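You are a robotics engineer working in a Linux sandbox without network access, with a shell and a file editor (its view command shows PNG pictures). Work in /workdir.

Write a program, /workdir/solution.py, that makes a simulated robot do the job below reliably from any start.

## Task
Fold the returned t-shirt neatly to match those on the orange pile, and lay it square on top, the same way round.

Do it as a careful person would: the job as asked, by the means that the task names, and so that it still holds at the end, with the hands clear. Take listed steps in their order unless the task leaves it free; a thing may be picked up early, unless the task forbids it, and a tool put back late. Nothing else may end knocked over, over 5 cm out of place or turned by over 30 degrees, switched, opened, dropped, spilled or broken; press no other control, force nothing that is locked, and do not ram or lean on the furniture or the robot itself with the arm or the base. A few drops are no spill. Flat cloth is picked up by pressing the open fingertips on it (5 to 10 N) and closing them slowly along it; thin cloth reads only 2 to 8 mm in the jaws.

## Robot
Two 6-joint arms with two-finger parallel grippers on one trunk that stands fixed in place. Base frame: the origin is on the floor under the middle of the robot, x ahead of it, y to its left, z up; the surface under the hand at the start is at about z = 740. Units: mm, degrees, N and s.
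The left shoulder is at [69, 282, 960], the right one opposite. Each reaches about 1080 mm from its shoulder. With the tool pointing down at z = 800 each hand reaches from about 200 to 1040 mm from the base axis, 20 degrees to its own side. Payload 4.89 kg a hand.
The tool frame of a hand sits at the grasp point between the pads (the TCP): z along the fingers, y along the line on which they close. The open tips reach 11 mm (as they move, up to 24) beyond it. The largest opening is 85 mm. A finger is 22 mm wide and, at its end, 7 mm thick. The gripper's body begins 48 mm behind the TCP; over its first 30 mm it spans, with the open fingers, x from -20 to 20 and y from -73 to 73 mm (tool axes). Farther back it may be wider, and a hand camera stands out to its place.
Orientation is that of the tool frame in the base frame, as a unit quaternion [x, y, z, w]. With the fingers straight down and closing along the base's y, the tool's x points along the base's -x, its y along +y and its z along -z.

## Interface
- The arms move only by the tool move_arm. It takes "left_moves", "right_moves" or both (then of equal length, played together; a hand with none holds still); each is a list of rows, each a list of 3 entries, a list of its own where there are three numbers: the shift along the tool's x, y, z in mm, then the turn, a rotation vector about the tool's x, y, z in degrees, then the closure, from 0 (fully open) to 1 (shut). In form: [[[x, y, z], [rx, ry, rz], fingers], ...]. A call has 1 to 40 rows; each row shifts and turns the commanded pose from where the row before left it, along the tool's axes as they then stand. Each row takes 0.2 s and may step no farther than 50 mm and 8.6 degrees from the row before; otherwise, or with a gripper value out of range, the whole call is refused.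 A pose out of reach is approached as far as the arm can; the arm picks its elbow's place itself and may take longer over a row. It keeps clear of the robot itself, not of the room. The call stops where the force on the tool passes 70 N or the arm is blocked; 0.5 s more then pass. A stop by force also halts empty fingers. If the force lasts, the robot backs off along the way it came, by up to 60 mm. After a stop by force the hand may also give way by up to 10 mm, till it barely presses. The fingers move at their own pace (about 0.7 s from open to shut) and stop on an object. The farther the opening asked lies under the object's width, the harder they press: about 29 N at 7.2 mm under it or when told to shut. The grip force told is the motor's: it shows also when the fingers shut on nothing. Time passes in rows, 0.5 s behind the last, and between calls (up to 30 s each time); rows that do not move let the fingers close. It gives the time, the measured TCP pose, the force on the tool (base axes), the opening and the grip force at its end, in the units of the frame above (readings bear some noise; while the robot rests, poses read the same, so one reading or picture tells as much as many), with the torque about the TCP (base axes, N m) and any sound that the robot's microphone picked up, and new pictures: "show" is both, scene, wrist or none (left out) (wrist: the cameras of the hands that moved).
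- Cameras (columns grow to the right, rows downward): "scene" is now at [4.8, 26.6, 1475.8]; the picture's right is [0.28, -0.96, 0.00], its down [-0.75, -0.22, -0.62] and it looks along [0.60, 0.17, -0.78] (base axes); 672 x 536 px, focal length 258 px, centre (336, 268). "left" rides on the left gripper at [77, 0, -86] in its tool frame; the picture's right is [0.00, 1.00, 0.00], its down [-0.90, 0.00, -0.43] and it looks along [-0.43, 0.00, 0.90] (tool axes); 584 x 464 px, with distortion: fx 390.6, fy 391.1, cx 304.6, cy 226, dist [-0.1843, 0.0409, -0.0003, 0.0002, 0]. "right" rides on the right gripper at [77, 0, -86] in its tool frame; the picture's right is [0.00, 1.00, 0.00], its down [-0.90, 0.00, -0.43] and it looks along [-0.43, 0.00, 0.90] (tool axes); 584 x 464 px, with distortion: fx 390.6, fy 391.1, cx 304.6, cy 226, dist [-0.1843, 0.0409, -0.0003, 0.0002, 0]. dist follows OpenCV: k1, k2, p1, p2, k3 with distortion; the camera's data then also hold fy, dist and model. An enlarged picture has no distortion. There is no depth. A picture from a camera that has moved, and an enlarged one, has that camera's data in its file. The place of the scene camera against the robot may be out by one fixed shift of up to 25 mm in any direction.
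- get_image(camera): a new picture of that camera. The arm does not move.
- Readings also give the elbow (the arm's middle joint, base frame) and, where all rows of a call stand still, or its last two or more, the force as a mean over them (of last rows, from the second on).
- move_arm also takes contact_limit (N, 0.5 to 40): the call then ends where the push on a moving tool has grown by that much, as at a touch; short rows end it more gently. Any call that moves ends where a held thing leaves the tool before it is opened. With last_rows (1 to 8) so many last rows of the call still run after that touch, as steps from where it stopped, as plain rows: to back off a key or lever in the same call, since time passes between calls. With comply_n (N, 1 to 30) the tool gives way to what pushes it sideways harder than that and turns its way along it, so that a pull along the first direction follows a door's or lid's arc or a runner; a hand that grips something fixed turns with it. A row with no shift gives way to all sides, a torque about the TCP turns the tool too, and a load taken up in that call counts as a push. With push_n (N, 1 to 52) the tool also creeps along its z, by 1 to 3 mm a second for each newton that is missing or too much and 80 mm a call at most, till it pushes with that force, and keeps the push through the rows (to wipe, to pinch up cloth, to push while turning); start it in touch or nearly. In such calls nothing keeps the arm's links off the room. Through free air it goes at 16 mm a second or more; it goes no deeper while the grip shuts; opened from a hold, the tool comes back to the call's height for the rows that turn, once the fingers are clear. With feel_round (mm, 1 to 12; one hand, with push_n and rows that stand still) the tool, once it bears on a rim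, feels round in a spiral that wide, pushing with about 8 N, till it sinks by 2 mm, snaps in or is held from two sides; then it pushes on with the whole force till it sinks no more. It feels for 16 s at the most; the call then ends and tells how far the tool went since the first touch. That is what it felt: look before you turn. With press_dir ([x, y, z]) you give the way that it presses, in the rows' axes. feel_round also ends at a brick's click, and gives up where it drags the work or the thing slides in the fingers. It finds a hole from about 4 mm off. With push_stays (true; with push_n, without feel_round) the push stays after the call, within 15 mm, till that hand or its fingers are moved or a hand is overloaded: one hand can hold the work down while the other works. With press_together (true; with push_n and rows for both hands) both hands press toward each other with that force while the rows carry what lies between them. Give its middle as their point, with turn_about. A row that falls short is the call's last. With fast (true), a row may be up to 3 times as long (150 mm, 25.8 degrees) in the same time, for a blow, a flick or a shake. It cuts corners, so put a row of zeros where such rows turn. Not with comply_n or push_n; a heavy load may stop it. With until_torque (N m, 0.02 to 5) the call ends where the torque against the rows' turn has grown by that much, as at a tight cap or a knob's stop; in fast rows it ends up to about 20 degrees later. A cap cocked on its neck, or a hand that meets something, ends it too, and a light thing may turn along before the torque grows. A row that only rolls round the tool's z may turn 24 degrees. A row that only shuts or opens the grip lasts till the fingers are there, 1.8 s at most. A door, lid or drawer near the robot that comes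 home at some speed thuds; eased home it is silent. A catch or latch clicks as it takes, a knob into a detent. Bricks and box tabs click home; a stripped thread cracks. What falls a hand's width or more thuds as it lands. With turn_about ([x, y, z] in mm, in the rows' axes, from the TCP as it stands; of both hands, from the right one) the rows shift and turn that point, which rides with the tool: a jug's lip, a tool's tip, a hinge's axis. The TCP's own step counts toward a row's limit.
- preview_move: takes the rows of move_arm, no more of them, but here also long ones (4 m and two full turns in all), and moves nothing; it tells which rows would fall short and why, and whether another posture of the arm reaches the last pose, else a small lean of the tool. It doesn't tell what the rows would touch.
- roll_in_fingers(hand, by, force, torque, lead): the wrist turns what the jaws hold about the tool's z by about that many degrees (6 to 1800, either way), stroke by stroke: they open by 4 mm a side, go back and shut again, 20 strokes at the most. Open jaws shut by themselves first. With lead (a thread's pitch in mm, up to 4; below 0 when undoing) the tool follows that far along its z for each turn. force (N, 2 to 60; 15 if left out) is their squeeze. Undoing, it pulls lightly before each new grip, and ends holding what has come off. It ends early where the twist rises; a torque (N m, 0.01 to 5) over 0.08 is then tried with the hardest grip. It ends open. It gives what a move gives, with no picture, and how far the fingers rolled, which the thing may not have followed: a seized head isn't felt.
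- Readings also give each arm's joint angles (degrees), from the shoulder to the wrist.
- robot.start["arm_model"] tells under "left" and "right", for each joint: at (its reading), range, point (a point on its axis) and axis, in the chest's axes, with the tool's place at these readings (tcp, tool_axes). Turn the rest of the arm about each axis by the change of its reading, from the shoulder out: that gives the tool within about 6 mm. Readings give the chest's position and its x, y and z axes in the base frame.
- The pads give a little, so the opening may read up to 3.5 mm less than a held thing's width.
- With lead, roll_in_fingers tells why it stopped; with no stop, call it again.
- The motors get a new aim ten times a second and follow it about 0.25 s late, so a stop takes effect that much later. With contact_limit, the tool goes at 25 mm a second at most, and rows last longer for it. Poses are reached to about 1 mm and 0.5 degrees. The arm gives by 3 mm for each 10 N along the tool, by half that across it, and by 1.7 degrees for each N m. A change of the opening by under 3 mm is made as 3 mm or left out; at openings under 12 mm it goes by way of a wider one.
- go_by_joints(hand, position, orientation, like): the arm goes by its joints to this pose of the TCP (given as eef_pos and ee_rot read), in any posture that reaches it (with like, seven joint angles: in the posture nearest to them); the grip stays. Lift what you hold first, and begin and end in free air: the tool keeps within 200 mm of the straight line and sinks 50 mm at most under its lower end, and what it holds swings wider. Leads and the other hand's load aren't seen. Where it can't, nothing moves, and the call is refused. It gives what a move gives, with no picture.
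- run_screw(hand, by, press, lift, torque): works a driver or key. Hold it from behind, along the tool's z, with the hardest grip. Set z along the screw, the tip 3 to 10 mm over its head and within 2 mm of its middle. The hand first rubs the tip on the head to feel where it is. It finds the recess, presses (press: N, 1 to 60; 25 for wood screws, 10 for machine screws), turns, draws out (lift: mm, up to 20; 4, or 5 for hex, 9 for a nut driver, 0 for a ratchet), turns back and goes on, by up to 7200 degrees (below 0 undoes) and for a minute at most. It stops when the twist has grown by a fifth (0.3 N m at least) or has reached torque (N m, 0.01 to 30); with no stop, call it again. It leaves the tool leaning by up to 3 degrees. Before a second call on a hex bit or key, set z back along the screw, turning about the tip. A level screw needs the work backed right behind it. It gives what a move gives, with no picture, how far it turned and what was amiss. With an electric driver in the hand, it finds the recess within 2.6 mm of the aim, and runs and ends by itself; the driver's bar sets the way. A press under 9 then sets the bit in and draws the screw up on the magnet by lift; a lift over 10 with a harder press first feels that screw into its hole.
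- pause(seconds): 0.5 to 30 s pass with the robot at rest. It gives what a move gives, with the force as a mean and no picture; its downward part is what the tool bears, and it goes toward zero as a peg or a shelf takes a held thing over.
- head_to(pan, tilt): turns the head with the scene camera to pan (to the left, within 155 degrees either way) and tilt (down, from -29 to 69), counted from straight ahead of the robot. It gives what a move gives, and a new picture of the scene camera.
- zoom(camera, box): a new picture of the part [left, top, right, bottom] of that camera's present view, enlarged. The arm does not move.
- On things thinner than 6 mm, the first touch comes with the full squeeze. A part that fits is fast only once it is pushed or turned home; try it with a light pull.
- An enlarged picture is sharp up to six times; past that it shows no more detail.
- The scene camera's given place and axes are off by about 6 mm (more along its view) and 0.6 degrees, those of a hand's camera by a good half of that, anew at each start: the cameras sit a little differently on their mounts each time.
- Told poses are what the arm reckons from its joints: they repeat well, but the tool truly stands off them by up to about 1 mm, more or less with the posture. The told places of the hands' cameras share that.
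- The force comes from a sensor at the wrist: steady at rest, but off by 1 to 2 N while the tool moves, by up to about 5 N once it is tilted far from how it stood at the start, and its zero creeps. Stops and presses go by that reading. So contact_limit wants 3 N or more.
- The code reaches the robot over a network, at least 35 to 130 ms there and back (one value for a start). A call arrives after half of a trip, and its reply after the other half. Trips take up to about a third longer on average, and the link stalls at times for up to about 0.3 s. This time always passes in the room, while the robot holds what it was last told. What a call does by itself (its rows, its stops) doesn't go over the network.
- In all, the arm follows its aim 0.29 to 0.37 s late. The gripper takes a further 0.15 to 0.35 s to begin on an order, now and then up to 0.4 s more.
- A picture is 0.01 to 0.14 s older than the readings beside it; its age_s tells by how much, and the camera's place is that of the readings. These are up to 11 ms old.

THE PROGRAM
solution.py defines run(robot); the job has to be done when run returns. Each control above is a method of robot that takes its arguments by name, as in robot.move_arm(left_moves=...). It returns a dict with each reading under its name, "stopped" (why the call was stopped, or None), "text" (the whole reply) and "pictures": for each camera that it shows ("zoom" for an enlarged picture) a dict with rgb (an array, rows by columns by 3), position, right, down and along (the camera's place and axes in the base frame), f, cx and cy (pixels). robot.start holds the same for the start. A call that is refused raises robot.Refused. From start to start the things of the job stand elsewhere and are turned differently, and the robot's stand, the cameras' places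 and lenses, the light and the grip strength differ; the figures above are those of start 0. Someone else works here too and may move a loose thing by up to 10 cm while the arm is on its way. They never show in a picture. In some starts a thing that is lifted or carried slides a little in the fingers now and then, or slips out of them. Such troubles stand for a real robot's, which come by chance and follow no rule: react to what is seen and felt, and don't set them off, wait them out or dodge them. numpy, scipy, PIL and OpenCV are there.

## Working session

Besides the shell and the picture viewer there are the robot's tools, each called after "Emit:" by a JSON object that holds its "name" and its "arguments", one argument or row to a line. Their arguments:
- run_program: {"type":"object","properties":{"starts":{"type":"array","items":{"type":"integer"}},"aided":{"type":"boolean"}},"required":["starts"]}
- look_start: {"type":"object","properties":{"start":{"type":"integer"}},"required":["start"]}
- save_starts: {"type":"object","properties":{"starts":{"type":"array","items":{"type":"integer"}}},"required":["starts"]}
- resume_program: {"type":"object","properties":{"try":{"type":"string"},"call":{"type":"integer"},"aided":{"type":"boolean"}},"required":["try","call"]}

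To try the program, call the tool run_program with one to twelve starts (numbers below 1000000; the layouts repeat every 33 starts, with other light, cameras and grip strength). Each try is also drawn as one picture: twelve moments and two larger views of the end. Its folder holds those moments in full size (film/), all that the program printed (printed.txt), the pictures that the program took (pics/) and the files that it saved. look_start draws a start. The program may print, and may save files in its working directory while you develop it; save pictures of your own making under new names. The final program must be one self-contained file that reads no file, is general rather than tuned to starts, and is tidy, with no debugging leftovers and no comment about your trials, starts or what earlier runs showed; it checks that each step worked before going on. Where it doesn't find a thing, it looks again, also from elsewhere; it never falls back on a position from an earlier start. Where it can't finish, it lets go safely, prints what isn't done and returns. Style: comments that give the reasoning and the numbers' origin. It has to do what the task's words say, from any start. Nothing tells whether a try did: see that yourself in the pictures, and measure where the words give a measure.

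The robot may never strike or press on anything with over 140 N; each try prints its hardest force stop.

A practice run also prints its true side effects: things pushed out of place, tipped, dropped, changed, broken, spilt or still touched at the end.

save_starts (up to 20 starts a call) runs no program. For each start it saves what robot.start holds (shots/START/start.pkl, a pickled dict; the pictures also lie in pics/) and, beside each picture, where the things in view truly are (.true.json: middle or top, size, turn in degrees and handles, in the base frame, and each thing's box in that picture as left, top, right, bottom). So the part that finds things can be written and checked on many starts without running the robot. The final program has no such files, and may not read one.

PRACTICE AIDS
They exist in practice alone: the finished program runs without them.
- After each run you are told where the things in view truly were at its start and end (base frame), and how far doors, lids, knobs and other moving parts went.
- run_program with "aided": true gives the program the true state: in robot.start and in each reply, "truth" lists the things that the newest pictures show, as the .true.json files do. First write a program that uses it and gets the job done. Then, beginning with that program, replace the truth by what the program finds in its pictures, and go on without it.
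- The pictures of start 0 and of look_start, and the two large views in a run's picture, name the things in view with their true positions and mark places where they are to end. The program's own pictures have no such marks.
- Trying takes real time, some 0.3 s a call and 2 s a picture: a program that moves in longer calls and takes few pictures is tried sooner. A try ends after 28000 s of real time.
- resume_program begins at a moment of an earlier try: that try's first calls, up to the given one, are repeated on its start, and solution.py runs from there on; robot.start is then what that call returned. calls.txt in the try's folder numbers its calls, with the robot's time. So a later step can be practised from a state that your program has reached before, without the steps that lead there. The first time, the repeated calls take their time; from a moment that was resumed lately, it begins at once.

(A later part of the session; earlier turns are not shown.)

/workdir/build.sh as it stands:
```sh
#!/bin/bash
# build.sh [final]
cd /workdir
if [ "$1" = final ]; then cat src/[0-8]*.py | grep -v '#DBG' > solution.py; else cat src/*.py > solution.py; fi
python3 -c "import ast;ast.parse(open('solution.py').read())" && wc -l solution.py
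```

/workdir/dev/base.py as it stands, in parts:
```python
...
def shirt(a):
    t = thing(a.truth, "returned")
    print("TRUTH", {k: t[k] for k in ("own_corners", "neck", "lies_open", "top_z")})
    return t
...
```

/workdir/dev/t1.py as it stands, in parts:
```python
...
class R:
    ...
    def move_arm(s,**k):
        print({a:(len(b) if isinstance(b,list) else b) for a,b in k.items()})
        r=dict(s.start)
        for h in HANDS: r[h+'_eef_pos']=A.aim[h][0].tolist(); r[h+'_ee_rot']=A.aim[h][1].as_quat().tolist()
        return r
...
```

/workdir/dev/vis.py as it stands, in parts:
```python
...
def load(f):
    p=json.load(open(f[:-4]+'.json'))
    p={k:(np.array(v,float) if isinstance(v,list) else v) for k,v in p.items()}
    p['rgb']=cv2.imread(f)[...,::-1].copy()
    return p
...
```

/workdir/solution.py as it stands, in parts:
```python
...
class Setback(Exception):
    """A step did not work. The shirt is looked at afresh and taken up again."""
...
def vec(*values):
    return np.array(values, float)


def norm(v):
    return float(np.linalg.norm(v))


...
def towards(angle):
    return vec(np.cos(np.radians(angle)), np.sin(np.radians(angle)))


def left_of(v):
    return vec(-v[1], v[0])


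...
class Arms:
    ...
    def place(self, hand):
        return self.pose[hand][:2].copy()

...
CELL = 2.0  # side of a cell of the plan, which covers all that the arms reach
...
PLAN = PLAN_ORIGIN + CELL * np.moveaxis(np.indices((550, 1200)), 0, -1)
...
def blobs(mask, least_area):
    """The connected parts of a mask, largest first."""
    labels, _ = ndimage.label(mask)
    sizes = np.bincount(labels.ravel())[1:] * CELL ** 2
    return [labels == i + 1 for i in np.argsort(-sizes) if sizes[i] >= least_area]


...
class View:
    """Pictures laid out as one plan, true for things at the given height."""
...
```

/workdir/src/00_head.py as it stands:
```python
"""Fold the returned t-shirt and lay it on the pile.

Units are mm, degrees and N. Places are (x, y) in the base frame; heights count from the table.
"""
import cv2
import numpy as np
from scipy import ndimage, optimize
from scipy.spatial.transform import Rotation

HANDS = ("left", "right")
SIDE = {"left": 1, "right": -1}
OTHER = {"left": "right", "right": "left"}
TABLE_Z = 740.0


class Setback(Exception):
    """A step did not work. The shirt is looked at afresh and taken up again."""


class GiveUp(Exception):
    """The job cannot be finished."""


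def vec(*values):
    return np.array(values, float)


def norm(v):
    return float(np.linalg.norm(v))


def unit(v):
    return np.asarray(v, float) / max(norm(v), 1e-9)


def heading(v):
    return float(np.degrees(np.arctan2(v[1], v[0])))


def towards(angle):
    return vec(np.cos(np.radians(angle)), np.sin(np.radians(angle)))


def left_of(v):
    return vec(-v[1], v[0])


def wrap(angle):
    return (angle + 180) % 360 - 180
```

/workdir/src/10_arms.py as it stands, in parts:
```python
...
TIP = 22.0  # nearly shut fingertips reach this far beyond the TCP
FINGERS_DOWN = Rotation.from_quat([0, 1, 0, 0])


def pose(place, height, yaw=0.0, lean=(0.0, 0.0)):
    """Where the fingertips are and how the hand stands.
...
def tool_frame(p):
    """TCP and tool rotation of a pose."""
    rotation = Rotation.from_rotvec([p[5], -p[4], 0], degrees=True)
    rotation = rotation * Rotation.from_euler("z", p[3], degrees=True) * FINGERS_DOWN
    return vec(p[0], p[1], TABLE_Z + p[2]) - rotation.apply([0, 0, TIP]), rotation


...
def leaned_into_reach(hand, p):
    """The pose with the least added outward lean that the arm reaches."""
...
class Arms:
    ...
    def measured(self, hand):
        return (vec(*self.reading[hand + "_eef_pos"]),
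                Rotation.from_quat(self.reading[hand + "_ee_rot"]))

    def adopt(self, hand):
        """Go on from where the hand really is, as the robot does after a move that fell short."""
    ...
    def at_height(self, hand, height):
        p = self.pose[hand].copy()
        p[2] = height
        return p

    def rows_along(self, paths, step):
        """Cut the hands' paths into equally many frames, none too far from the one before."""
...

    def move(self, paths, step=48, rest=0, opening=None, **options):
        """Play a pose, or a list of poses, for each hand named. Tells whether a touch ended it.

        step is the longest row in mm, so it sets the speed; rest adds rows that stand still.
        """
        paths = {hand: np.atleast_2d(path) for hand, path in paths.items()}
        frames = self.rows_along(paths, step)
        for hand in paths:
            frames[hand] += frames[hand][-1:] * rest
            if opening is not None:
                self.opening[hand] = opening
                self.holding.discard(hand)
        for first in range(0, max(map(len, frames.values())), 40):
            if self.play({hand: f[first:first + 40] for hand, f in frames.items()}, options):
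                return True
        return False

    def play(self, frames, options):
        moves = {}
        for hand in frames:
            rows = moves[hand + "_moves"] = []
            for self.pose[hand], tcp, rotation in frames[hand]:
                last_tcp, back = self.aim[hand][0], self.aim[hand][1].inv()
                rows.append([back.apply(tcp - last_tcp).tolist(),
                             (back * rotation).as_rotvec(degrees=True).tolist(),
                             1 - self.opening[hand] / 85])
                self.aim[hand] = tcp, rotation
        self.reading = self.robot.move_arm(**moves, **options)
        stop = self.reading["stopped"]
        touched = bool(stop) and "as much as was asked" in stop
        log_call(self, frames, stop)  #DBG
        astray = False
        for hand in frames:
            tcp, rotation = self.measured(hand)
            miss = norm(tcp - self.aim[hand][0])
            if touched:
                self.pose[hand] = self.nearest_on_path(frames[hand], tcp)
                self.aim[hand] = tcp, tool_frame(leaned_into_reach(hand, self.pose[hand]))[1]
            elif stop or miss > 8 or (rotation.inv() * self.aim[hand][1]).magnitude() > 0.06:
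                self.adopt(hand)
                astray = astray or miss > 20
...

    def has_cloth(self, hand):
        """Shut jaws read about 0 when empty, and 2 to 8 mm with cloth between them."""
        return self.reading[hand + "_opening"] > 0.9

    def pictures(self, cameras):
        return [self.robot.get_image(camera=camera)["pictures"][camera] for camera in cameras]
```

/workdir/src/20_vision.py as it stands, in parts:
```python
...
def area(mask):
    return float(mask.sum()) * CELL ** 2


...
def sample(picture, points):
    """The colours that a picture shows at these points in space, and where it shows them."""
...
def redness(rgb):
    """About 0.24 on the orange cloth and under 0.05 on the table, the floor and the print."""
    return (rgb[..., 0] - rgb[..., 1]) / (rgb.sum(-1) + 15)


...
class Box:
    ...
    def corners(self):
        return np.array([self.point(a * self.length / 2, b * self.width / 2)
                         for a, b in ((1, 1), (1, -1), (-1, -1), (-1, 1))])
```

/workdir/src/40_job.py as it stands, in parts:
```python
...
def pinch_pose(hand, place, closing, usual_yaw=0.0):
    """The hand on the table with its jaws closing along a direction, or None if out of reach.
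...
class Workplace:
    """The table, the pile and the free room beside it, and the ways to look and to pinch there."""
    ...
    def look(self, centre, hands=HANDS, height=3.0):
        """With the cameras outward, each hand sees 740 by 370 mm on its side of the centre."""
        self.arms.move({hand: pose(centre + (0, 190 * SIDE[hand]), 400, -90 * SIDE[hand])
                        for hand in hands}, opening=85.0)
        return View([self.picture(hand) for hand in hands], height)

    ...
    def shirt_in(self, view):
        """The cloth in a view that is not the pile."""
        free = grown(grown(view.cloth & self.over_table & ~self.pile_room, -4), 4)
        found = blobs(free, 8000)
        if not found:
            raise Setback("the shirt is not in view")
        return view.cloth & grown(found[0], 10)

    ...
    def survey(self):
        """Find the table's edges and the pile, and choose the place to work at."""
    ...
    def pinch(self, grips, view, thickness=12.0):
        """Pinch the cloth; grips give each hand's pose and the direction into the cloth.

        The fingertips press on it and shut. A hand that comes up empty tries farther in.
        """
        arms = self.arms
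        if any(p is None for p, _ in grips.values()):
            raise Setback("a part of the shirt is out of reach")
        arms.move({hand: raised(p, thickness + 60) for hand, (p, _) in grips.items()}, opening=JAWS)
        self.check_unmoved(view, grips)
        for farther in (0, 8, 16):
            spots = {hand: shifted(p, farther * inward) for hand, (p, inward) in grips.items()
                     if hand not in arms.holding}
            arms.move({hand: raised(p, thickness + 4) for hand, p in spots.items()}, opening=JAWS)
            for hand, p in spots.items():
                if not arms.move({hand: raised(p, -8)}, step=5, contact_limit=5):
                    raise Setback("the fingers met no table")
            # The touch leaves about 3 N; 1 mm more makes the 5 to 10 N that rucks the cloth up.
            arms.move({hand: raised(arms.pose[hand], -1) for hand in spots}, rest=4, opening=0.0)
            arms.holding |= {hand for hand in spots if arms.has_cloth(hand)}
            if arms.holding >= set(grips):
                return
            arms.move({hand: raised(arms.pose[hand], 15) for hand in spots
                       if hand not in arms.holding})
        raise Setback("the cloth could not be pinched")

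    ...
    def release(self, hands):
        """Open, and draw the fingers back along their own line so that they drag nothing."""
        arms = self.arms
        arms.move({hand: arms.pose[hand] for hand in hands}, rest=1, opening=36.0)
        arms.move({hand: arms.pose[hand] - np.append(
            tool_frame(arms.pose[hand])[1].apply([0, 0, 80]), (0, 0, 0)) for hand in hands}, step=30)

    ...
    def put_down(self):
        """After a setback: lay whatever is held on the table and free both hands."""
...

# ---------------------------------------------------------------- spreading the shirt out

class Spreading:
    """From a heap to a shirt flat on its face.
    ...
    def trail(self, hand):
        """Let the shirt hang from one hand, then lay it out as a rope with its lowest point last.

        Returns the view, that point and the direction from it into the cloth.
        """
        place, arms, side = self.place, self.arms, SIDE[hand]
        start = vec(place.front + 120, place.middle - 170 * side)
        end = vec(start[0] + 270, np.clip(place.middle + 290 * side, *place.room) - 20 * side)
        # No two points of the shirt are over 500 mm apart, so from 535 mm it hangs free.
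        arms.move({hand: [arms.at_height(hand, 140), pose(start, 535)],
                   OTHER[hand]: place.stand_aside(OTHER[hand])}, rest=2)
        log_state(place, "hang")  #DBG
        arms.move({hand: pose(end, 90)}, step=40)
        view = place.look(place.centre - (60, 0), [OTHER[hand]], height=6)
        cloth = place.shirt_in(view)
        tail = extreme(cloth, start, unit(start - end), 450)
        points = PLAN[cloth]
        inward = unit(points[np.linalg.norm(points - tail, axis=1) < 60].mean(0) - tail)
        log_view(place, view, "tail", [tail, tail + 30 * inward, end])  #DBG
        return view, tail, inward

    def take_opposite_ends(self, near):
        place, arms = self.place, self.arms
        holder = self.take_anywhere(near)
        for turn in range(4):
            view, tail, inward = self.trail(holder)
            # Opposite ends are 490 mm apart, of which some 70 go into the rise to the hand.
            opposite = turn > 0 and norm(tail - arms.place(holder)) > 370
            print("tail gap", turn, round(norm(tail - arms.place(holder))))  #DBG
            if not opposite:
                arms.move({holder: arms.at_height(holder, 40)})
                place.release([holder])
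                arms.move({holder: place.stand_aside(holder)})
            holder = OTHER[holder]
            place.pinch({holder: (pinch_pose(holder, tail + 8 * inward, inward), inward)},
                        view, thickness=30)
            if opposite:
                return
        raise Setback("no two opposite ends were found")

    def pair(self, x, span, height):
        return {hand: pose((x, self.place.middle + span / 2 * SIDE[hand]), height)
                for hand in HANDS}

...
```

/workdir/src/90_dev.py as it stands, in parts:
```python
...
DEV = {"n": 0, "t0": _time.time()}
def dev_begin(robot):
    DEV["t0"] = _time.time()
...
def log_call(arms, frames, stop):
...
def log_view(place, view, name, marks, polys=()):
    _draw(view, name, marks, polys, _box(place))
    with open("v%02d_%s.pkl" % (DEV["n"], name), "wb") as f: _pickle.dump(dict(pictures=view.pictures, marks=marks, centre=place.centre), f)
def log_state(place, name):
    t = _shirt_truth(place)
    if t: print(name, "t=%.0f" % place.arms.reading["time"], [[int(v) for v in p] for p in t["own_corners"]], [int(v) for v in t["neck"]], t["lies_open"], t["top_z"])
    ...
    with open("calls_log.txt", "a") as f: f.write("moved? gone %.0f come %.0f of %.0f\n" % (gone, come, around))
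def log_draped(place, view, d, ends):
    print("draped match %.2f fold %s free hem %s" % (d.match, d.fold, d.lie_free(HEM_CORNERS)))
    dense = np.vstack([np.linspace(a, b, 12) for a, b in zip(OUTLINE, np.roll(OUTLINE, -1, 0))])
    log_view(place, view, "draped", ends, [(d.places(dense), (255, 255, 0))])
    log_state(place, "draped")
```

View /workdir/out/b.png

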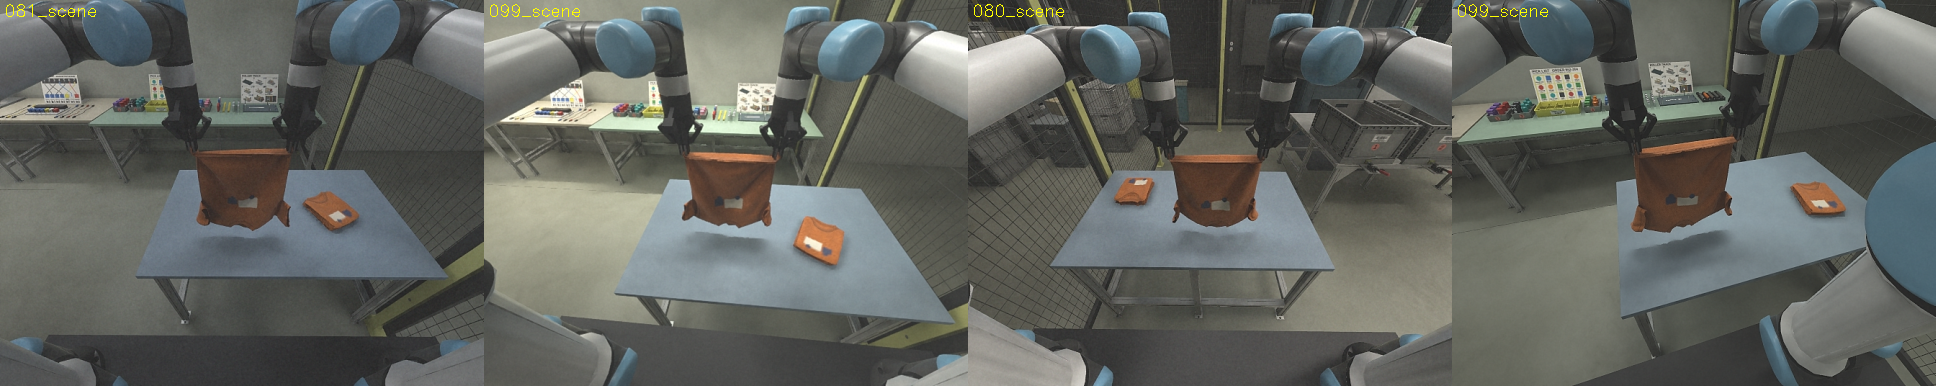

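View /workdir/out/a.png

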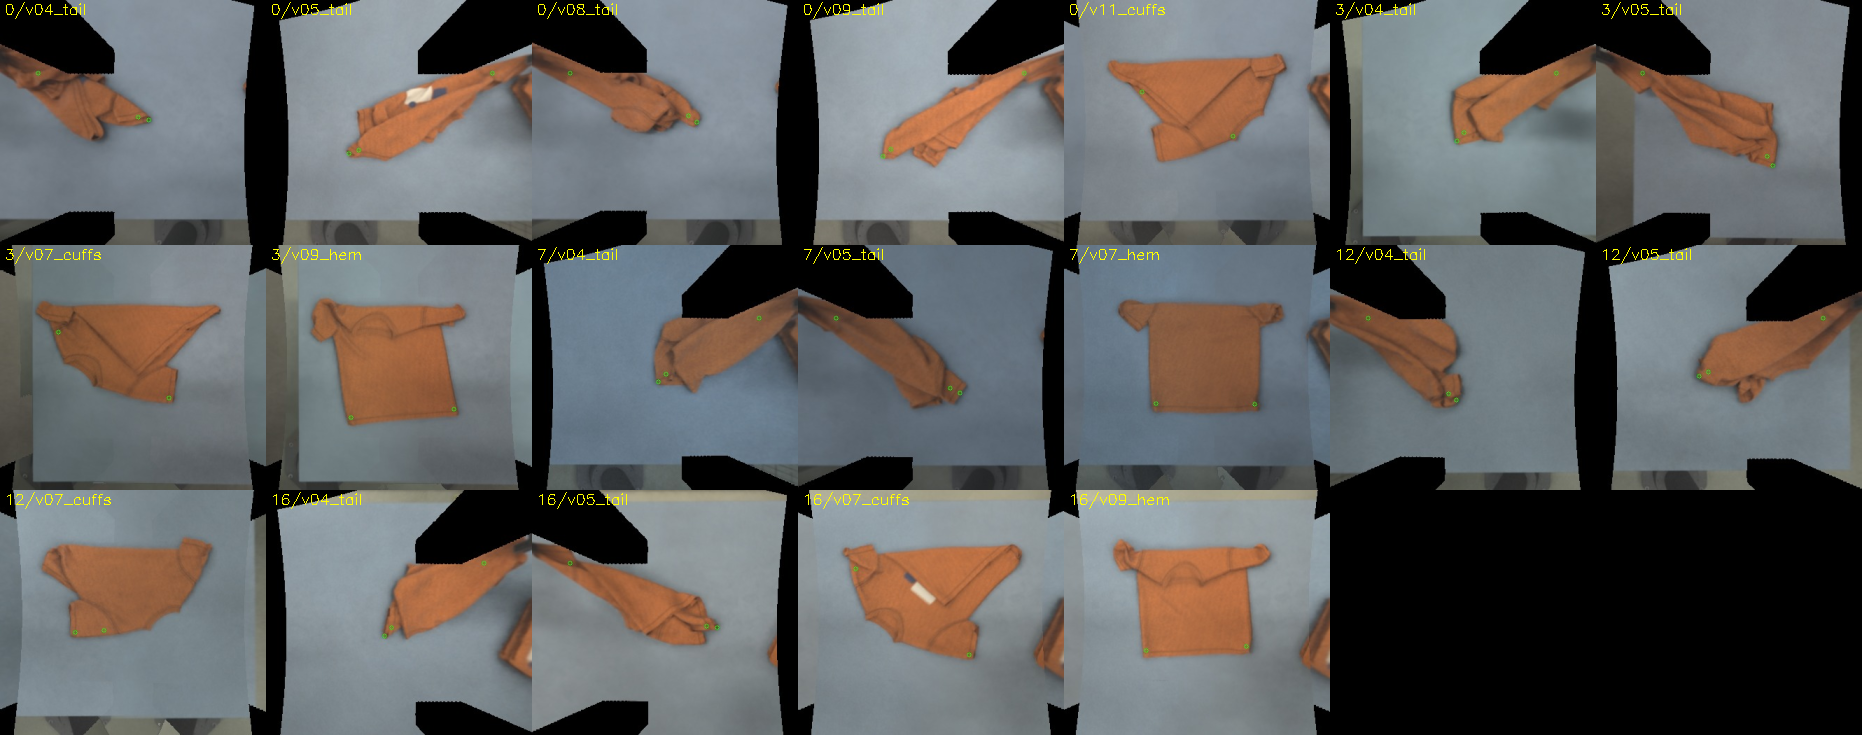

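```bash
cd /workdir; grep -B3 -A1 "left the tool" runs/013_start19/calls_log.txt | cut -c1-260; cat > src/30_shirt.py <<'E'

# ---------------------------------------------------------------- the shirt

# Half the outline of the shirt lying flat, as (across from the middle, up from the hem):
# hem corner, armpit, the sleeve's two tips, shoulder, neck point, neck.
HALF_OUTLINE = vec((155, 0), (160, 254), (200, 247), (244, 287), (141, 373), (57, 435), (0, 425))
SHIRT_LENGTH = 435.0
SHIRT_WIDTH = 312.0


def extreme(cloth, near, direction, radius):
    """The end of the cloth in a direction, within a radius of a place."""
    points = PLAN[cloth]
    points = points[np.linalg.norm(points - near, axis=1) < radius]
    if len(points) < 20:
        raise Setback("no cloth where an end of the shirt should be")
    reach = points @ direction
    return points[reach > reach.max() - 4].mean(0)


class Hem:
    """The end of an outline that is most like the hem: square, and as wide as the shirt.

    up points from it to the collar. Only ends that face the robot or away from it are tried,
    within 40 degrees, since the two hands must stand side by side to take one.
    """
    BAND = 150.0

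    def __init__(self, cloth):
        points = PLAN[cloth]
        self.squareness = 0.0
        for angle in (*range(-40, 41), *range(140, 221)):
            up = towards(angle)
            along, across = points @ up, points @ left_of(up)
            foot = np.percentile(along, 0.5)
            band = across[along < foot + self.BAND]
            low, high = np.percentile(band, (0.5, 99.5))
            squareness = len(band) * CELL ** 2 / (self.BAND * max(high - low, 200))
            squareness -= max(abs(high - low - SHIRT_WIDTH) - 15, 0) / 400
            if squareness > self.squareness:
                self.squareness, self.up = squareness, up
                self.corners = sorted((foot * up + side * left_of(up) for side in (low, high)),
                                      key=lambda corner: -corner[1])
        self.lies_free = self.squareness > 0.89

E
./build.sh; cat > dev/t2.py <<'E'
import pickle,sys,glob
exec(open('solution.py').read())
for f in sorted(glob.glob('runs/013*/*draped.pkl')+glob.glob('runs/013*/*flat.pkl')+glob.glob('runs/013*/*heap.pkl'),key=lambda f:(f.split('_')[-1],f)):
    d=pickle.load(open(f,'rb')); v=View(d['pictures']); cl=blobs(v.cloth,8000)[0]
    h=Hem(cl); print(f[9:-4],'%.2f'%h.squareness, end='; ')
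E
python3 dev/t2.py
```

```text
t=140.8 real=716 l [507, 105, 19, 6, 0, 0] miss 1.6 F[0.0, -0.4, 0.1] open 46.4 gf 0 | r [531, -182, 19, 6, 0, 0] miss 1.6 F[-0.3, -0.1, 0.4] open 46.4 gf 0 | 
t=142.6 real=723 l [507, 105, -8, 6, 0, 0] miss 10.9 F[0.1, -0.3, 1.8] open 46.4 gf 0 | stopped in row 6 (left hand): the force on the tool changed by as much as was asked; the commanded pose now lies on the row's line, as far along as the tool got
t=144.4 real=732 r [531, -182, -8, 6, 0, 0] miss 10.0 F[-1.0, 0.0, 2.1] open 46.4 gf 0 | stopped in row 6 (right hand): the force on the tool changed by as much as was asked; the commanded pose now lies on the row's line, as far along as the tool got
t=146.6 real=743 l [509, 103, 2, 6, 0, 0] miss 4.4 F[0.3, -3.9, 1.8] open 3.0 gf 39 | r [530, -181, 1, 6, 0, 0] miss 4.4 F[-1.1, 3.1, 2.4] open 3.0 gf 40 | stopped in row 5 (left hand): the held thing left the tool; the commanded pose is now the measured one
t=148.7 real=753 l [509, 101, 6, 6, 0, -1] miss 1.9 F[-0.1, -0.4, -0.1] open 85.1 gf 0 | 
899 solution.py
start0/v06_draped 0.81; start0/v10_draped 0.81; start0/v12_draped 0.64; start1/v06_draped 0.75; start1/v10_draped 0.74; start11/v06_draped 0.80; start11/v08_draped 0.99; start12/v06_draped 0.78; start15/v06_draped 1.02; start16/v06_draped 0.82; start16/v08_draped 1.02; start19/v06_draped 0.81; start19/v08_draped 1.01; start19/v13_draped 0.76; start19/v15_draped 0.95; start24/v06_draped 0.82; start24/v08_draped 1.00; start3/v06_draped 0.80; start3/v08_draped 1.01; start32/v06_draped 0.80; start32/v08_draped 1.01; start7/v06_draped 1.01; start9/v06_draped 0.81; start1/v12_flat 0.96; start11/v10_flat 1.02; start15/v08_flat 1.01; start16/v10_flat 1.00; start19/v17_flat 1.01; start24/v10_flat 1.02; start3/v10_flat 1.02; start32/v10_flat 1.01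; start7/v08_flat 0.99; start9/v08_flat 0.91; start0/v03_heap 0.64; start0/v07_heap 0.81; start1/v03_heap 0.64; start1/v07_heap 0.75; start11/v03_heap 0.65; start12/v03_heap 0.66; start15/v03_heap 0.63; start16/v03_heap 0.66; start19/v03_heap 0.65; start19/v10_heap 1.01; start24/v03_heap 0.66; start3/v03_heap 0.67; start32/v03_heap 0.63; start7/v03_heap 0.62; start9/v03_heap 0.64; 
```

```bash
cd /workdir; python3 - <<'E'
s=open('src/30_shirt.py').read().replace('> 0.89','> 0.92'); open('src/30_shirt.py','w').write(s)
s=open('src/10_arms.py').read()
a=s.index('    def move(self'); b=s.index('    def has_cloth')
s=s[:a]+'''    def move(self, paths, step=48, rest=0, opening=None, **options):
        """Play a pose, or a list of poses, for each hand named. Tells whether a touch ended it.

        step is the longest row in mm, so it sets the speed; rest adds rows that stand still.
        """
        paths = {hand: np.atleast_2d(path) for hand, path in paths.items()}
        if opening is not None:
            self.opening.update(dict.fromkeys(paths, opening))
            self.holding -= set(paths)
        for _ in range(12):
            frames = {hand: rows + rows[-1:] * rest
                      for hand, rows in self.rows_along(paths, step).items()}
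            stop, done = self.play({hand: rows[:40] for hand, rows in frames.items()}, options)
            for hand in sorted(self.holding):
                if not self.has_cloth(hand):
                    self.holding.discard(hand)
                    raise Setback(f"the {hand} hand lost the cloth")
            if TOUCHED in stop:
                return True
            # Cloth that only shifts in the jaws also ends a call; then the move goes on.
            if stop and SHIFTED not in stop:
                raise Setback(f"a move was cut short: {stop}")
            paths = {hand: [wish for wish, _, _ in rows[done:]] for hand, rows in frames.items()}
            if not any(paths.values()):
                return False
        raise Setback("a move does not come to its end")

    def play(self, frames, options):
        """One call of move_arm. Returns why it stopped, if it did, and how many rows it finished."""
        begin = {hand: (self.pose[hand], self.aim[hand][0]) for hand in frames}
        moves = {}
        for hand in frames:
            rows = moves[hand + "_moves"] = []
            for self.pose[hand], tcp, rotation in frames[hand]:
                last_tcp, back = self.aim[hand][0], self.aim[hand][1].inv()
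                rows.append([back.apply(tcp - last_tcp).tolist(),
                             (back * rotation).as_rotvec(degrees=True).tolist(),
                             1 - self.opening[hand] / 85])
                self.aim[hand] = tcp, rotation
        self.reading = self.robot.move_arm(**moves, **options)
        stop = self.reading["stopped"] or ""
        log_call(self, frames, stop)  #DBG
        for hand in frames:
            tcp, rotation = self.measured(hand)
            miss = norm(tcp - self.aim[hand][0])
            if TOUCHED in stop:
                # Moves to a touch are straight, and the robot's aim stays on their line.
                line = self.aim[hand][0] - begin[hand][1]
                part = (tcp - begin[hand][1]) @ line / max(line @ line, 1e-9)
                self.pose[hand] = begin[hand][0] + part * (self.pose[hand] - begin[hand][0])
                self.aim[hand] = tool_frame(leaned_into_reach(hand, self.pose[hand]))
            elif stop or miss > 8 or (rotation.inv() * self.aim[hand][1]).magnitude() > 0.06:
                self.adopt(hand)
                if miss > 20 and not stop:
                    stop = "a hand fell short of its aim"
        row = re.search(r"in row (\\d+)", stop)
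        return stop, int(row[1]) - 1 if row else len(rows)

'''+s[b:]
s=s[:s.index('    def pictures(self')]
s=s.replace('''FINGERS_DOWN = Rotation.from_quat([0, 1, 0, 0])
''','''FINGERS_DOWN = Rotation.from_quat([0, 1, 0, 0])
TOUCHED = "as much as was asked"  # how move_arm words its reasons for a stop
SHIFTED = "left the tool"
''')
open('src/10_arms.py','w').write(s)
s=open('src/00_head.py').read().replace('import cv2\n','import re\n\nimport cv2\n'); open('src/00_head.py','w').write(s)

s=open('src/40_job.py').read()
a=s.index('# ---------------------------------------------------------------- spreading')
head,tail=s[:a],s[a:]
head=head.replace('''            raise Setback("a part of the shirt is out of reach")
''','''            raise Setback("a part of the shirt is out of reach")
        if len(grips) == 2 and norm(grips["left"][0][:2] - grips["right"][0][:2]) < 135:
            raise Setback("there is no room for both hands")
''')
open('src/40_job.py','w').write(head)
a=tail.index('    def pair(self')
tail=tail[:a].replace('''            opposite = turn > 0 and norm(tail - arms.place(holder)) > 370
            print("tail gap", turn, round(norm(tail - arms.place(holder))))  #DBG
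''','''            opposite = norm(tail - arms.place(holder)) > (370 if turn else 440)
            log("tail gap", turn, round(norm(tail - arms.place(holder))))  #DBG
''').replace('''        log_state(place, "hang")  #DBG
''','')+'''    def pair(self, x, span, height, turn=0):
        """Both hands side by side; turned by 90 their jaws close along x, cameras outward."""
        return {hand: pose((x, self.place.middle + span / 2 * SIDE[hand]), height,
                           -turn * SIDE[hand]) for hand in HANDS}

    def carry(self, stations, span, turn=0, **options):
        """Take both hands through a list of (x, height)."""
        pairs = [self.pair(x, span, height, turn) for x, height in stations]
        self.arms.move({hand: [pair[hand] for pair in pairs] for hand in HANDS}, **options)

    def lift_and_stretch(self, x, height, slack, longest, turn=0):
        """Lift with both hands and draw them apart till the cloth is taut. Returns the span."""
        arms = self.arms
        slack = np.clip(norm(arms.place("left") - arms.place("right")) - 15, 230, slack)
        arms.move({hand: [arms.at_height(hand, 110), p]
                   for hand, p in self.pair(x, slack, height, turn).items()}, rest=1)
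        arms.move(self.pair(x, longest, height, turn), step=5, contact_limit=3)
        span = norm(arms.place("left") - arms.place("right"))
        log("span", round(span))  #DBG
        log_state(self.place, "stretched")  #DBG
        return span

    def lay_doubled(self):
        """Lay the shirt down by the two far-apart points held. Returns where they came to lie."""
        x = self.place.front + 20
        # Held by opposite ends it hangs 300 mm deep; dragged on the table, it is drawn smooth.
        span = self.lift_and_stretch(x, 335, 390, 510)
        self.carry([(x + 330, 55), (x + 390, 10)], span - 20, step=40)
        ends = {hand: self.arms.place(hand) for hand in HANDS}
        self.place.release(HANDS)
        return ends

    def take_cuffs(self, view, cloth, ends):
        """Doubled from a cuff to a hem corner, the other cuff sticks out behind that corner."""
        points, line = PLAN[cloth], (ends["left"] + ends["right"]) / 2
        behind = {hand: unit((-1, 0.5 * SIDE[hand])) for hand in HANDS}
        free = max(HANDS, key=lambda hand: ((points - line) @ behind[hand]).max())
        held = OTHER[free]
        cuffs = {free: extreme(cloth, line, behind[free], 450),
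                 held: extreme(cloth, ends[held], vec(0, SIDE[held]), 70)}
        if norm(cuffs["left"] - cuffs["right"]) < 280:
            raise Setback("the cuffs were not found")
        grips = {}
        for hand, cuff in cuffs.items():
            inward = unit(points[np.linalg.norm(points - cuff, axis=1) < 60].mean(0) - cuff)
            grips[hand] = pinch_pose(hand, cuff + 10 * inward, inward), inward
        log_view(self.place, view, "cuffs", [p[:2] for p, _ in grips.values() if p is not None])  #DBG
        self.place.pinch(grips, view, thickness=25)

    def take_hem(self, view, cloth, hem):
        """Pinch across the hem's edge at both corners, so that it can be laid to either side."""
        across = unit(hem.corners[0] - hem.corners[1])
        grips = {}
        for hand, guess in zip(HANDS, hem.corners):
            inward = -SIDE[hand] * across
            # The fingers need the edge where they come down, which a tucked corner changes.
            side = extreme(cloth, guess + 35 * hem.up + 10 * inward, -inward, 32) @ inward
            line = cloth & (abs(PLAN @ inward - side - 15) < 9)
            spot = extreme(line, guess, -hem.up, 80) + 5 * hem.up
            grips[hand] = pinch_pose(hand, spot, hem.up, -90 * SIDE[hand]), hem.up
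        log_view(self.place, view, "hem", [p[:2] for p, _ in grips.values() if p is not None])  #DBG
        self.place.pinch(grips, view, thickness=15)

    def print_faces_robot(self):
        """Whether the head camera sees the print on the shirt that hangs between the hands."""
        p = (self.arms.pose["left"] + self.arms.pose["right"]) / 2
        # The print is 180 to 270 mm below the hem; the margin is for the head camera's error.
        down, across = np.meshgrid(np.arange(130, 320, CELL), np.arange(-80, 80, CELL))
        points = np.dstack([0 * down + p[0], across + p[1], TABLE_Z + p[2] - down])
        picture = self.place.robot.get_image(camera="scene")["pictures"]["scene"]
        red = redness(sample(picture, points)[0])
        log("print area", area(red < 0.4 * np.percentile(red, 75)))  #DBG
        return area(red < 0.4 * np.percentile(red, 75)) > 1200

    def lay_by_hem(self, hem, slide=60, step=40, prelay=None):
        """Lay the shirt on its face: the side that leads in the drag comes to lie underneath."""
        place = self.place
        top = SHIRT_LENGTH + 10
        span = self.lift_and_stretch(place.front + 130, top, 265, 320, turn=90) - 12
        if self.print_faces_robot():
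            way, end = -1, place.front + 50
        else:
            # Beyond x = 945 the hem could not be pinched again.
            way, end = 1, min(place.front + 60 + SHIRT_LENGTH, 945)
        start = max(end - way * (top + slide), 370)
        log("way", way, "flip", hem.up[0] * way > 0)  #DBG
        if (hem.up[0] * way < 0) if prelay is None else prelay:
            # On lifting, the sleeves sag to the side that was underneath, and would be tucked in
            # if that side went down again. Laying it the other way first bends them back.
            self.carry([(start + way * 440, top)], span, 90, rest=1)
            self.carry([(start + way * 110, 150)], span, 90, step=step)
        self.carry([(start, top)], span, 90, rest=1)
        log_scene(place)  #DBG
        self.carry([(end - way * 70, 55), (end, 10)], span, 90, step=step)
        place.release(HANDS)

    def spread(self, near):
        place = self.place
        self.take_opposite_ends(near)
        for _ in range(3):
            ends = self.lay_doubled()
            view = place.look(place.centre)
            cloth = place.shirt_in(view)
            hem = Hem(cloth)
            log("squareness %.2f" % hem.squareness)  #DBG
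            if hem.lies_free:
                self.take_hem(view, cloth, hem)
                return self.lay_by_hem(hem)
            self.take_cuffs(view, cloth, ends)
        raise Setback("the hem corners did not come free")

'''
open('src/50_spread.py','w').write(tail)

s=open('src/90_dev.py').read()
s=s.replace('print(','log(')
s=s[:s.index('def log_draped')]
s+='''def log(*a):
    with open("log.txt", "a") as f: print(*a, file=f)
def log_scene(place):
    p = place.robot.zoom(camera="scene", box=[186, 130, 486, 370])["pictures"]["zoom"]
    DEV["n"] += 1
    cv2.imwrite("v%02d_scene.jpg" % DEV["n"], cv2.resize(p["rgb"][..., ::-1], (380, 304), interpolation=cv2.INTER_AREA))
'''
s=s.replace('''    with open("v%02d_%s.pkl" % (DEV["n"], name), "wb") as f: _pickle.dump(dict(pictures=view.pictures, marks=marks, centre=place.centre), f)''','''    with open("v%02d_%s.pkl" % (DEV["n"], name), "wb") as f: _pickle.dump(dict(pictures=view.pictures, marks=marks, centre=place.centre), f)
    log("view v%02d_%s t=%.0f call=%s" % (DEV["n"], name, place.arms.reading["time"], ""))''')
open('src/90_dev.py','w').write(s)
E
cat > src/80_run.py <<'E'

def run(robot):
    dev_begin(robot)  #DBG
    place = Workplace(robot)
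    near = place.survey()
    spreading = Spreading(place)
    for attempt in range(2):
        try:
            spreading.spread(near)
            for name, kw in (("A", dict(slide=10)), ("B", dict(slide=60, prelay=False)), ("C", dict(slide=100, step=25)), ("D", None)):
                view = place.look(place.centre)
                log_view(place, view, "flat" + name, [])
                log_state(place, "flat")
                if kw is None: return
                cloth = place.shirt_in(view)
                hem = Hem(cloth)
                spreading.take_hem(view, cloth, hem)
                spreading.lay_by_hem(hem, **kw)
        except Setback as setback:
            log("SETBACK", setback); print("SETBACK", setback)
            place.put_down()
            near = place.centre
E
./build.sh; du -sh runs; df -h /workdir | tail -1
```

```text
927 solution.py
415M	runs
/dev/vda        252G  2.0G   80G   3% /
```

Emit:
{"name": "run_program", "arguments": {
  "starts": [0,1,2,4,9,10,12,14,17,22,27,30]
}}

```text
start 0: the program ran to its end; ended at 267 s after 139 calls; force stops 0; side effects: none; picture: runs/014_start0/film.png
truly, at the start (base frame, mm): returned t-shirt middle [566.0, 115.0, 762.0], its own corners (two of the hem, then the upper outer ends) [[526.0, 138.0, 741.0], [559.0, 101.0, 762.0], [488.0, 187.0, 743.0], [530.0, 43.0, 741.0]], the middle of its top edge [672.0, 186.0, 744.0], 24% lying open
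truly, at the end (base frame, mm): returned t-shirt middle [692.0, -12.0, 744.0], its own corners (two of the hem, then the upper outer ends) [[909.0, 156.0, 748.0], [896.0, -141.0, 746.0], [598.0, -173.0, 741.0], [569.0, 218.0, 747.0]], the middle of its top edge [492.0, -26.0, 742.0], 94% lying open

start 1: the program ran to its end; ended at 507 s after 254 calls; force stops 0; side effects: none; picture: runs/014_start1/film.png
truly, at the start (base frame, mm): returned t-shirt middle [812.0, 62.0, 762.0], its own corners (two of the hem, then the upper outer ends) [[766.0, 68.0, 741.0], [810.0, 46.0, 762.0], [712.0, 100.0, 743.0], [804.0, -18.0, 741.0]], the middle of its top edge [883.0, 167.0, 744.0], 24% lying open
truly, at the end (base frame, mm): returned t-shirt middle [825.0, 12.0, 753.0], its own corners (two of the hem, then the upper outer ends) [[814.0, -121.0, 782.0], [814.0, 128.0, 763.0], [837.0, 163.0, 741.0], [782.0, -158.0, 764.0]], the middle of its top edge [733.0, 13.0, 742.0], 33% lying open
SETBACK a place is out of reach
SETBACK a place is out of reach

start 2: the program ran to its end; ended at 505 s after 254 calls; force stops 0; side effects: none; picture: runs/014_start2/film.png
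truly, at the start (base frame, mm): returned t-shirt middle [757.0, 44.0, 762.0], its own corners (two of the hem, then the upper outer ends) [[719.0, 72.0, 741.0], [747.0, 31.0, 762.0], [687.0, 125.0, 743.0], [711.0, -23.0, 741.0]], the middle of its top edge [870.0, 102.0, 744.0], 24% lying open; folded orange t-shirt middle [779.0, -575.0, 771.0], turned -80.0 degrees; folded orange t-shirt middle [790.0, -563.0, 750.0], turned -83.0 degrees
truly, at the end (base frame, mm): returned t-shirt middle [825.0, -4.0, 757.0], its own corners (two of the hem, then the upper outer ends) [[811.0, -107.0, 787.0], [806.0, 71.0, 776.0], [787.0, 146.0, 757.0], [795.0, -165.0, 741.0]], the middle of its top edge [751.0, -31.0, 742.0], 31% lying open
SETBACK a place is out of reach
SETBACK a place is out of reach

start 4: the program ran to its end; ended at 411 s after 213 calls; force stops 0; side effects: none; picture: runs/014_start4/film.png
truly, at the start (base frame, mm): returned t-shirt middle [667.0, -37.0, 762.0], its own corners (two of the hem, then the upper outer ends) [[622.0, -29.0, 741.0], [664.0, -53.0, 762.0], [570.0, 6.0, 743.0], [655.0, -117.0, 741.0]], the middle of its top edge [745.0, 63.0, 744.0], 24% lying open
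truly, at the end (base frame, mm): returned t-shirt middle [633.0, 1.0, 745.0], its own corners (two of the hem, then the upper outer ends) [[410.0, -155.0, 742.0], [419.0, 148.0, 748.0], [752.0, 165.0, 741.0], [725.0, -173.0, 741.0]], the middle of its top edge [828.0, 5.0, 742.0], 91% lying open
SETBACK the hem corners did not come free

start 9: the program ran to its end; ended at 414 s after 213 calls; force stops 0; side effects: none; picture: runs/014_start9/film.png
truly, at the start (base frame, mm): returned t-shirt middle [567.0, -223.0, 762.0], its own corners (two of the hem, then the upper outer ends) [[521.0, -218.0, 741.0], [565.0, -239.0, 762.0], [466.0, -187.0, 743.0], [561.0, -304.0, 741.0]], the middle of its top edge [637.0, -117.0, 744.0], 24% lying open
truly, at the end (base frame, mm): returned t-shirt middle [637.0, -178.0, 744.0], its own corners (two of the hem, then the upper outer ends) [[412.0, -340.0, 742.0], [424.0, -22.0, 743.0], [770.0, -31.0, 756.0], [753.0, -411.0, 749.0]], the middle of its top edge [834.0, -173.0, 743.0], 95% lying open
SETBACK the hem corners did not come free

start 10: the program ran to its end; ended at 272 s after 137 calls; force stops 0; side effects: none; picture: runs/014_start10/film.png
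truly, at the start (base frame, mm): returned t-shirt middle [684.0, -24.0, 762.0], its own corners (two of the hem, then the upper outer ends) [[640.0, -10.0, 741.0], [679.0, -39.0, 762.0], [593.0, 31.0, 743.0], [662.0, -102.0, 741.0]], the middle of its top edge [773.0, 66.0, 744.0], 24% lying open
truly, at the end (base frame, mm): returned t-shirt middle [638.0, -14.0, 744.0], its own corners (two of the hem, then the upper outer ends) [[421.0, -184.0, 751.0], [412.0, 119.0, 751.0], [754.0, 134.0, 753.0], [767.0, -240.0, 749.0]], the middle of its top edge [836.0, 2.0, 743.0], 93% lying open

start 12: the program ran to its end; ended at 257 s after 135 calls; force stops 0; side effects: none; picture: runs/014_start12/film.png
truly, at the start (base frame, mm): returned t-shirt middle [844.0, -78.0, 762.0], its own corners (two of the hem, then the upper outer ends) [[885.0, -99.0, 741.0], [851.0, -64.0, 762.0], [925.0, -147.0, 743.0], [878.0, -4.0, 741.0]], the middle of its top edge [741.0, -152.0, 744.0], 24% lying open
truly, at the end (base frame, mm): returned t-shirt middle [695.0, -15.0, 744.0], its own corners (two of the hem, then the upper outer ends) [[907.0, 147.0, 747.0], [909.0, -141.0, 748.0], [600.0, -163.0, 741.0], [574.0, 211.0, 748.0]], the middle of its top edge [493.0, -34.0, 742.0], 91% lying open

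start 14: the program ran to its end; ended at 260 s after 137 calls; force stops 0; side effects: none; picture: runs/014_start14/film.png
truly, at the start (base frame, mm): returned t-shirt middle [710.0, -101.0, 762.0], its own corners (two of the hem, then the upper outer ends) [[680.0, -67.0, 741.0], [698.0, -112.0, 762.0], [660.0, -7.0, 743.0], [652.0, -157.0, 741.0]], the middle of its top edge [833.0, -69.0, 744.0], 24% lying open
truly, at the end (base frame, mm): returned t-shirt middle [699.0, -26.0, 745.0], its own corners (two of the hem, then the upper outer ends) [[494.0, -194.0, 750.0], [474.0, 120.0, 751.0], [783.0, 153.0, 741.0], [818.0, -260.0, 748.0]], the middle of its top edge [896.0, -19.0, 742.0], 93% lying open

start 17: the program ran to its end; ended at 256 s after 137 calls; force stops 0; side effects: none; picture: runs/014_start17/film.png
truly, at the start (base frame, mm): returned t-shirt middle [548.0, -36.0, 762.0], its own corners (two of the hem, then the upper outer ends) [[504.0, -22.0, 741.0], [543.0, -51.0, 762.0], [455.0, 18.0, 743.0], [527.0, -114.0, 741.0]], the middle of its top edge [635.0, 56.0, 744.0], 24% lying open
truly, at the end (base frame, mm): returned t-shirt middle [640.0, 1.0, 744.0], its own corners (two of the hem, then the upper outer ends) [[417.0, -154.0, 750.0], [420.0, 159.0, 746.0], [774.0, 131.0, 755.0], [751.0, -223.0, 749.0]], the middle of its top edge [835.0, 11.0, 742.0], 94% lying open

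start 22: the program ran to its end; ended at 270 s after 137 calls; force stops 0; side effects: none; picture: runs/014_start22/film.png
truly, at the start (base frame, mm): returned t-shirt middle [724.0, -138.0, 762.0], its own corners (two of the hem, then the upper outer ends) [[681.0, -123.0, 741.0], [719.0, -153.0, 762.0], [634.0, -80.0, 743.0], [700.0, -215.0, 741.0]], the middle of its top edge [816.0, -50.0, 744.0], 24% lying open; folded orange t-shirt middle [670.0, -655.0, 771.0], turned -98.0 degrees; folded orange t-shirt middle [679.0, -659.0, 750.0], turned -101.0 degrees
truly, at the end (base frame, mm): returned t-shirt middle [703.0, -77.0, 745.0], its own corners (two of the hem, then the upper outer ends) [[492.0, -242.0, 742.0], [484.0, 78.0, 745.0], [841.0, 83.0, 757.0], [792.0, -241.0, 741.0]], the middle of its top edge [899.0, -73.0, 743.0], 91% lying open

start 27: the program ran to its end; ended at 257 s after 137 calls; force stops 0; side effects: none; picture: runs/014_start27/film.png
truly, at the start (base frame, mm): returned t-shirt middle [660.0, -48.0, 762.0], its own corners (two of the hem, then the upper outer ends) [[617.0, -32.0, 741.0], [655.0, -63.0, 762.0], [570.0, 10.0, 743.0], [636.0, -125.0, 741.0]], the middle of its top edge [752.0, 40.0, 744.0], 24% lying open
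truly, at the end (base frame, mm): returned t-shirt middle [629.0, 7.0, 744.0], its own corners (two of the hem, then the upper outer ends) [[426.0, -160.0, 742.0], [416.0, 152.0, 749.0], [736.0, 176.0, 741.0], [742.0, -228.0, 750.0]], the middle of its top edge [826.0, 10.0, 742.0], 93% lying open

start 30: the program crashed; ended at 12 s after 7 calls; force stops 0; side effects: none; picture: runs/014_start30/film.png
truly, at the start (base frame, mm): returned t-shirt middle [710.0, 68.0, 762.0], its own corners (two of the hem, then the upper outer ends) [[675.0, 99.0, 741.0], [699.0, 56.0, 762.0], [649.0, 156.0, 743.0], [658.0, 6.0, 741.0]], the middle of its top edge [828.0, 115.0, 744.0], 24% lying open; folded orange t-shirt middle [647.0, -480.0, 771.0], turned -84.0 degrees
truly, at the end (base frame, mm): returned t-shirt middle [710.0, 68.0, 762.0], its own corners (two of the hem, then the upper outer ends) [[675.0, 99.0, 741.0], [699.0, 56.0, 762.0], [649.0, 156.0, 743.0], [658.0, 6.0, 741.0]], the middle of its top edge [828.0, 115.0, 744.0], 24% lying open; folded orange t-shirt middle [647.0, -480.0, 771.0], turned -84.0 degrees; folded orange t-shirt middle [659.0, -471.0, 750.0], turned -87.0 degrees
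Traceback (most recent call last):
  File "solution.py", line 854, in run
    near = place.survey()
  File "solution.py", line 546, in survey
    self.measure_pile(pile.mean(0))
    ~~~~~~~~~~~~~~~~~^^^^^^^^^^^^^^
  File "solution.py", line 570, in measure_pile
    raise Setback("the print on the pile is not in view")
<run_path>.Setback: the print on the pile is not in view
```

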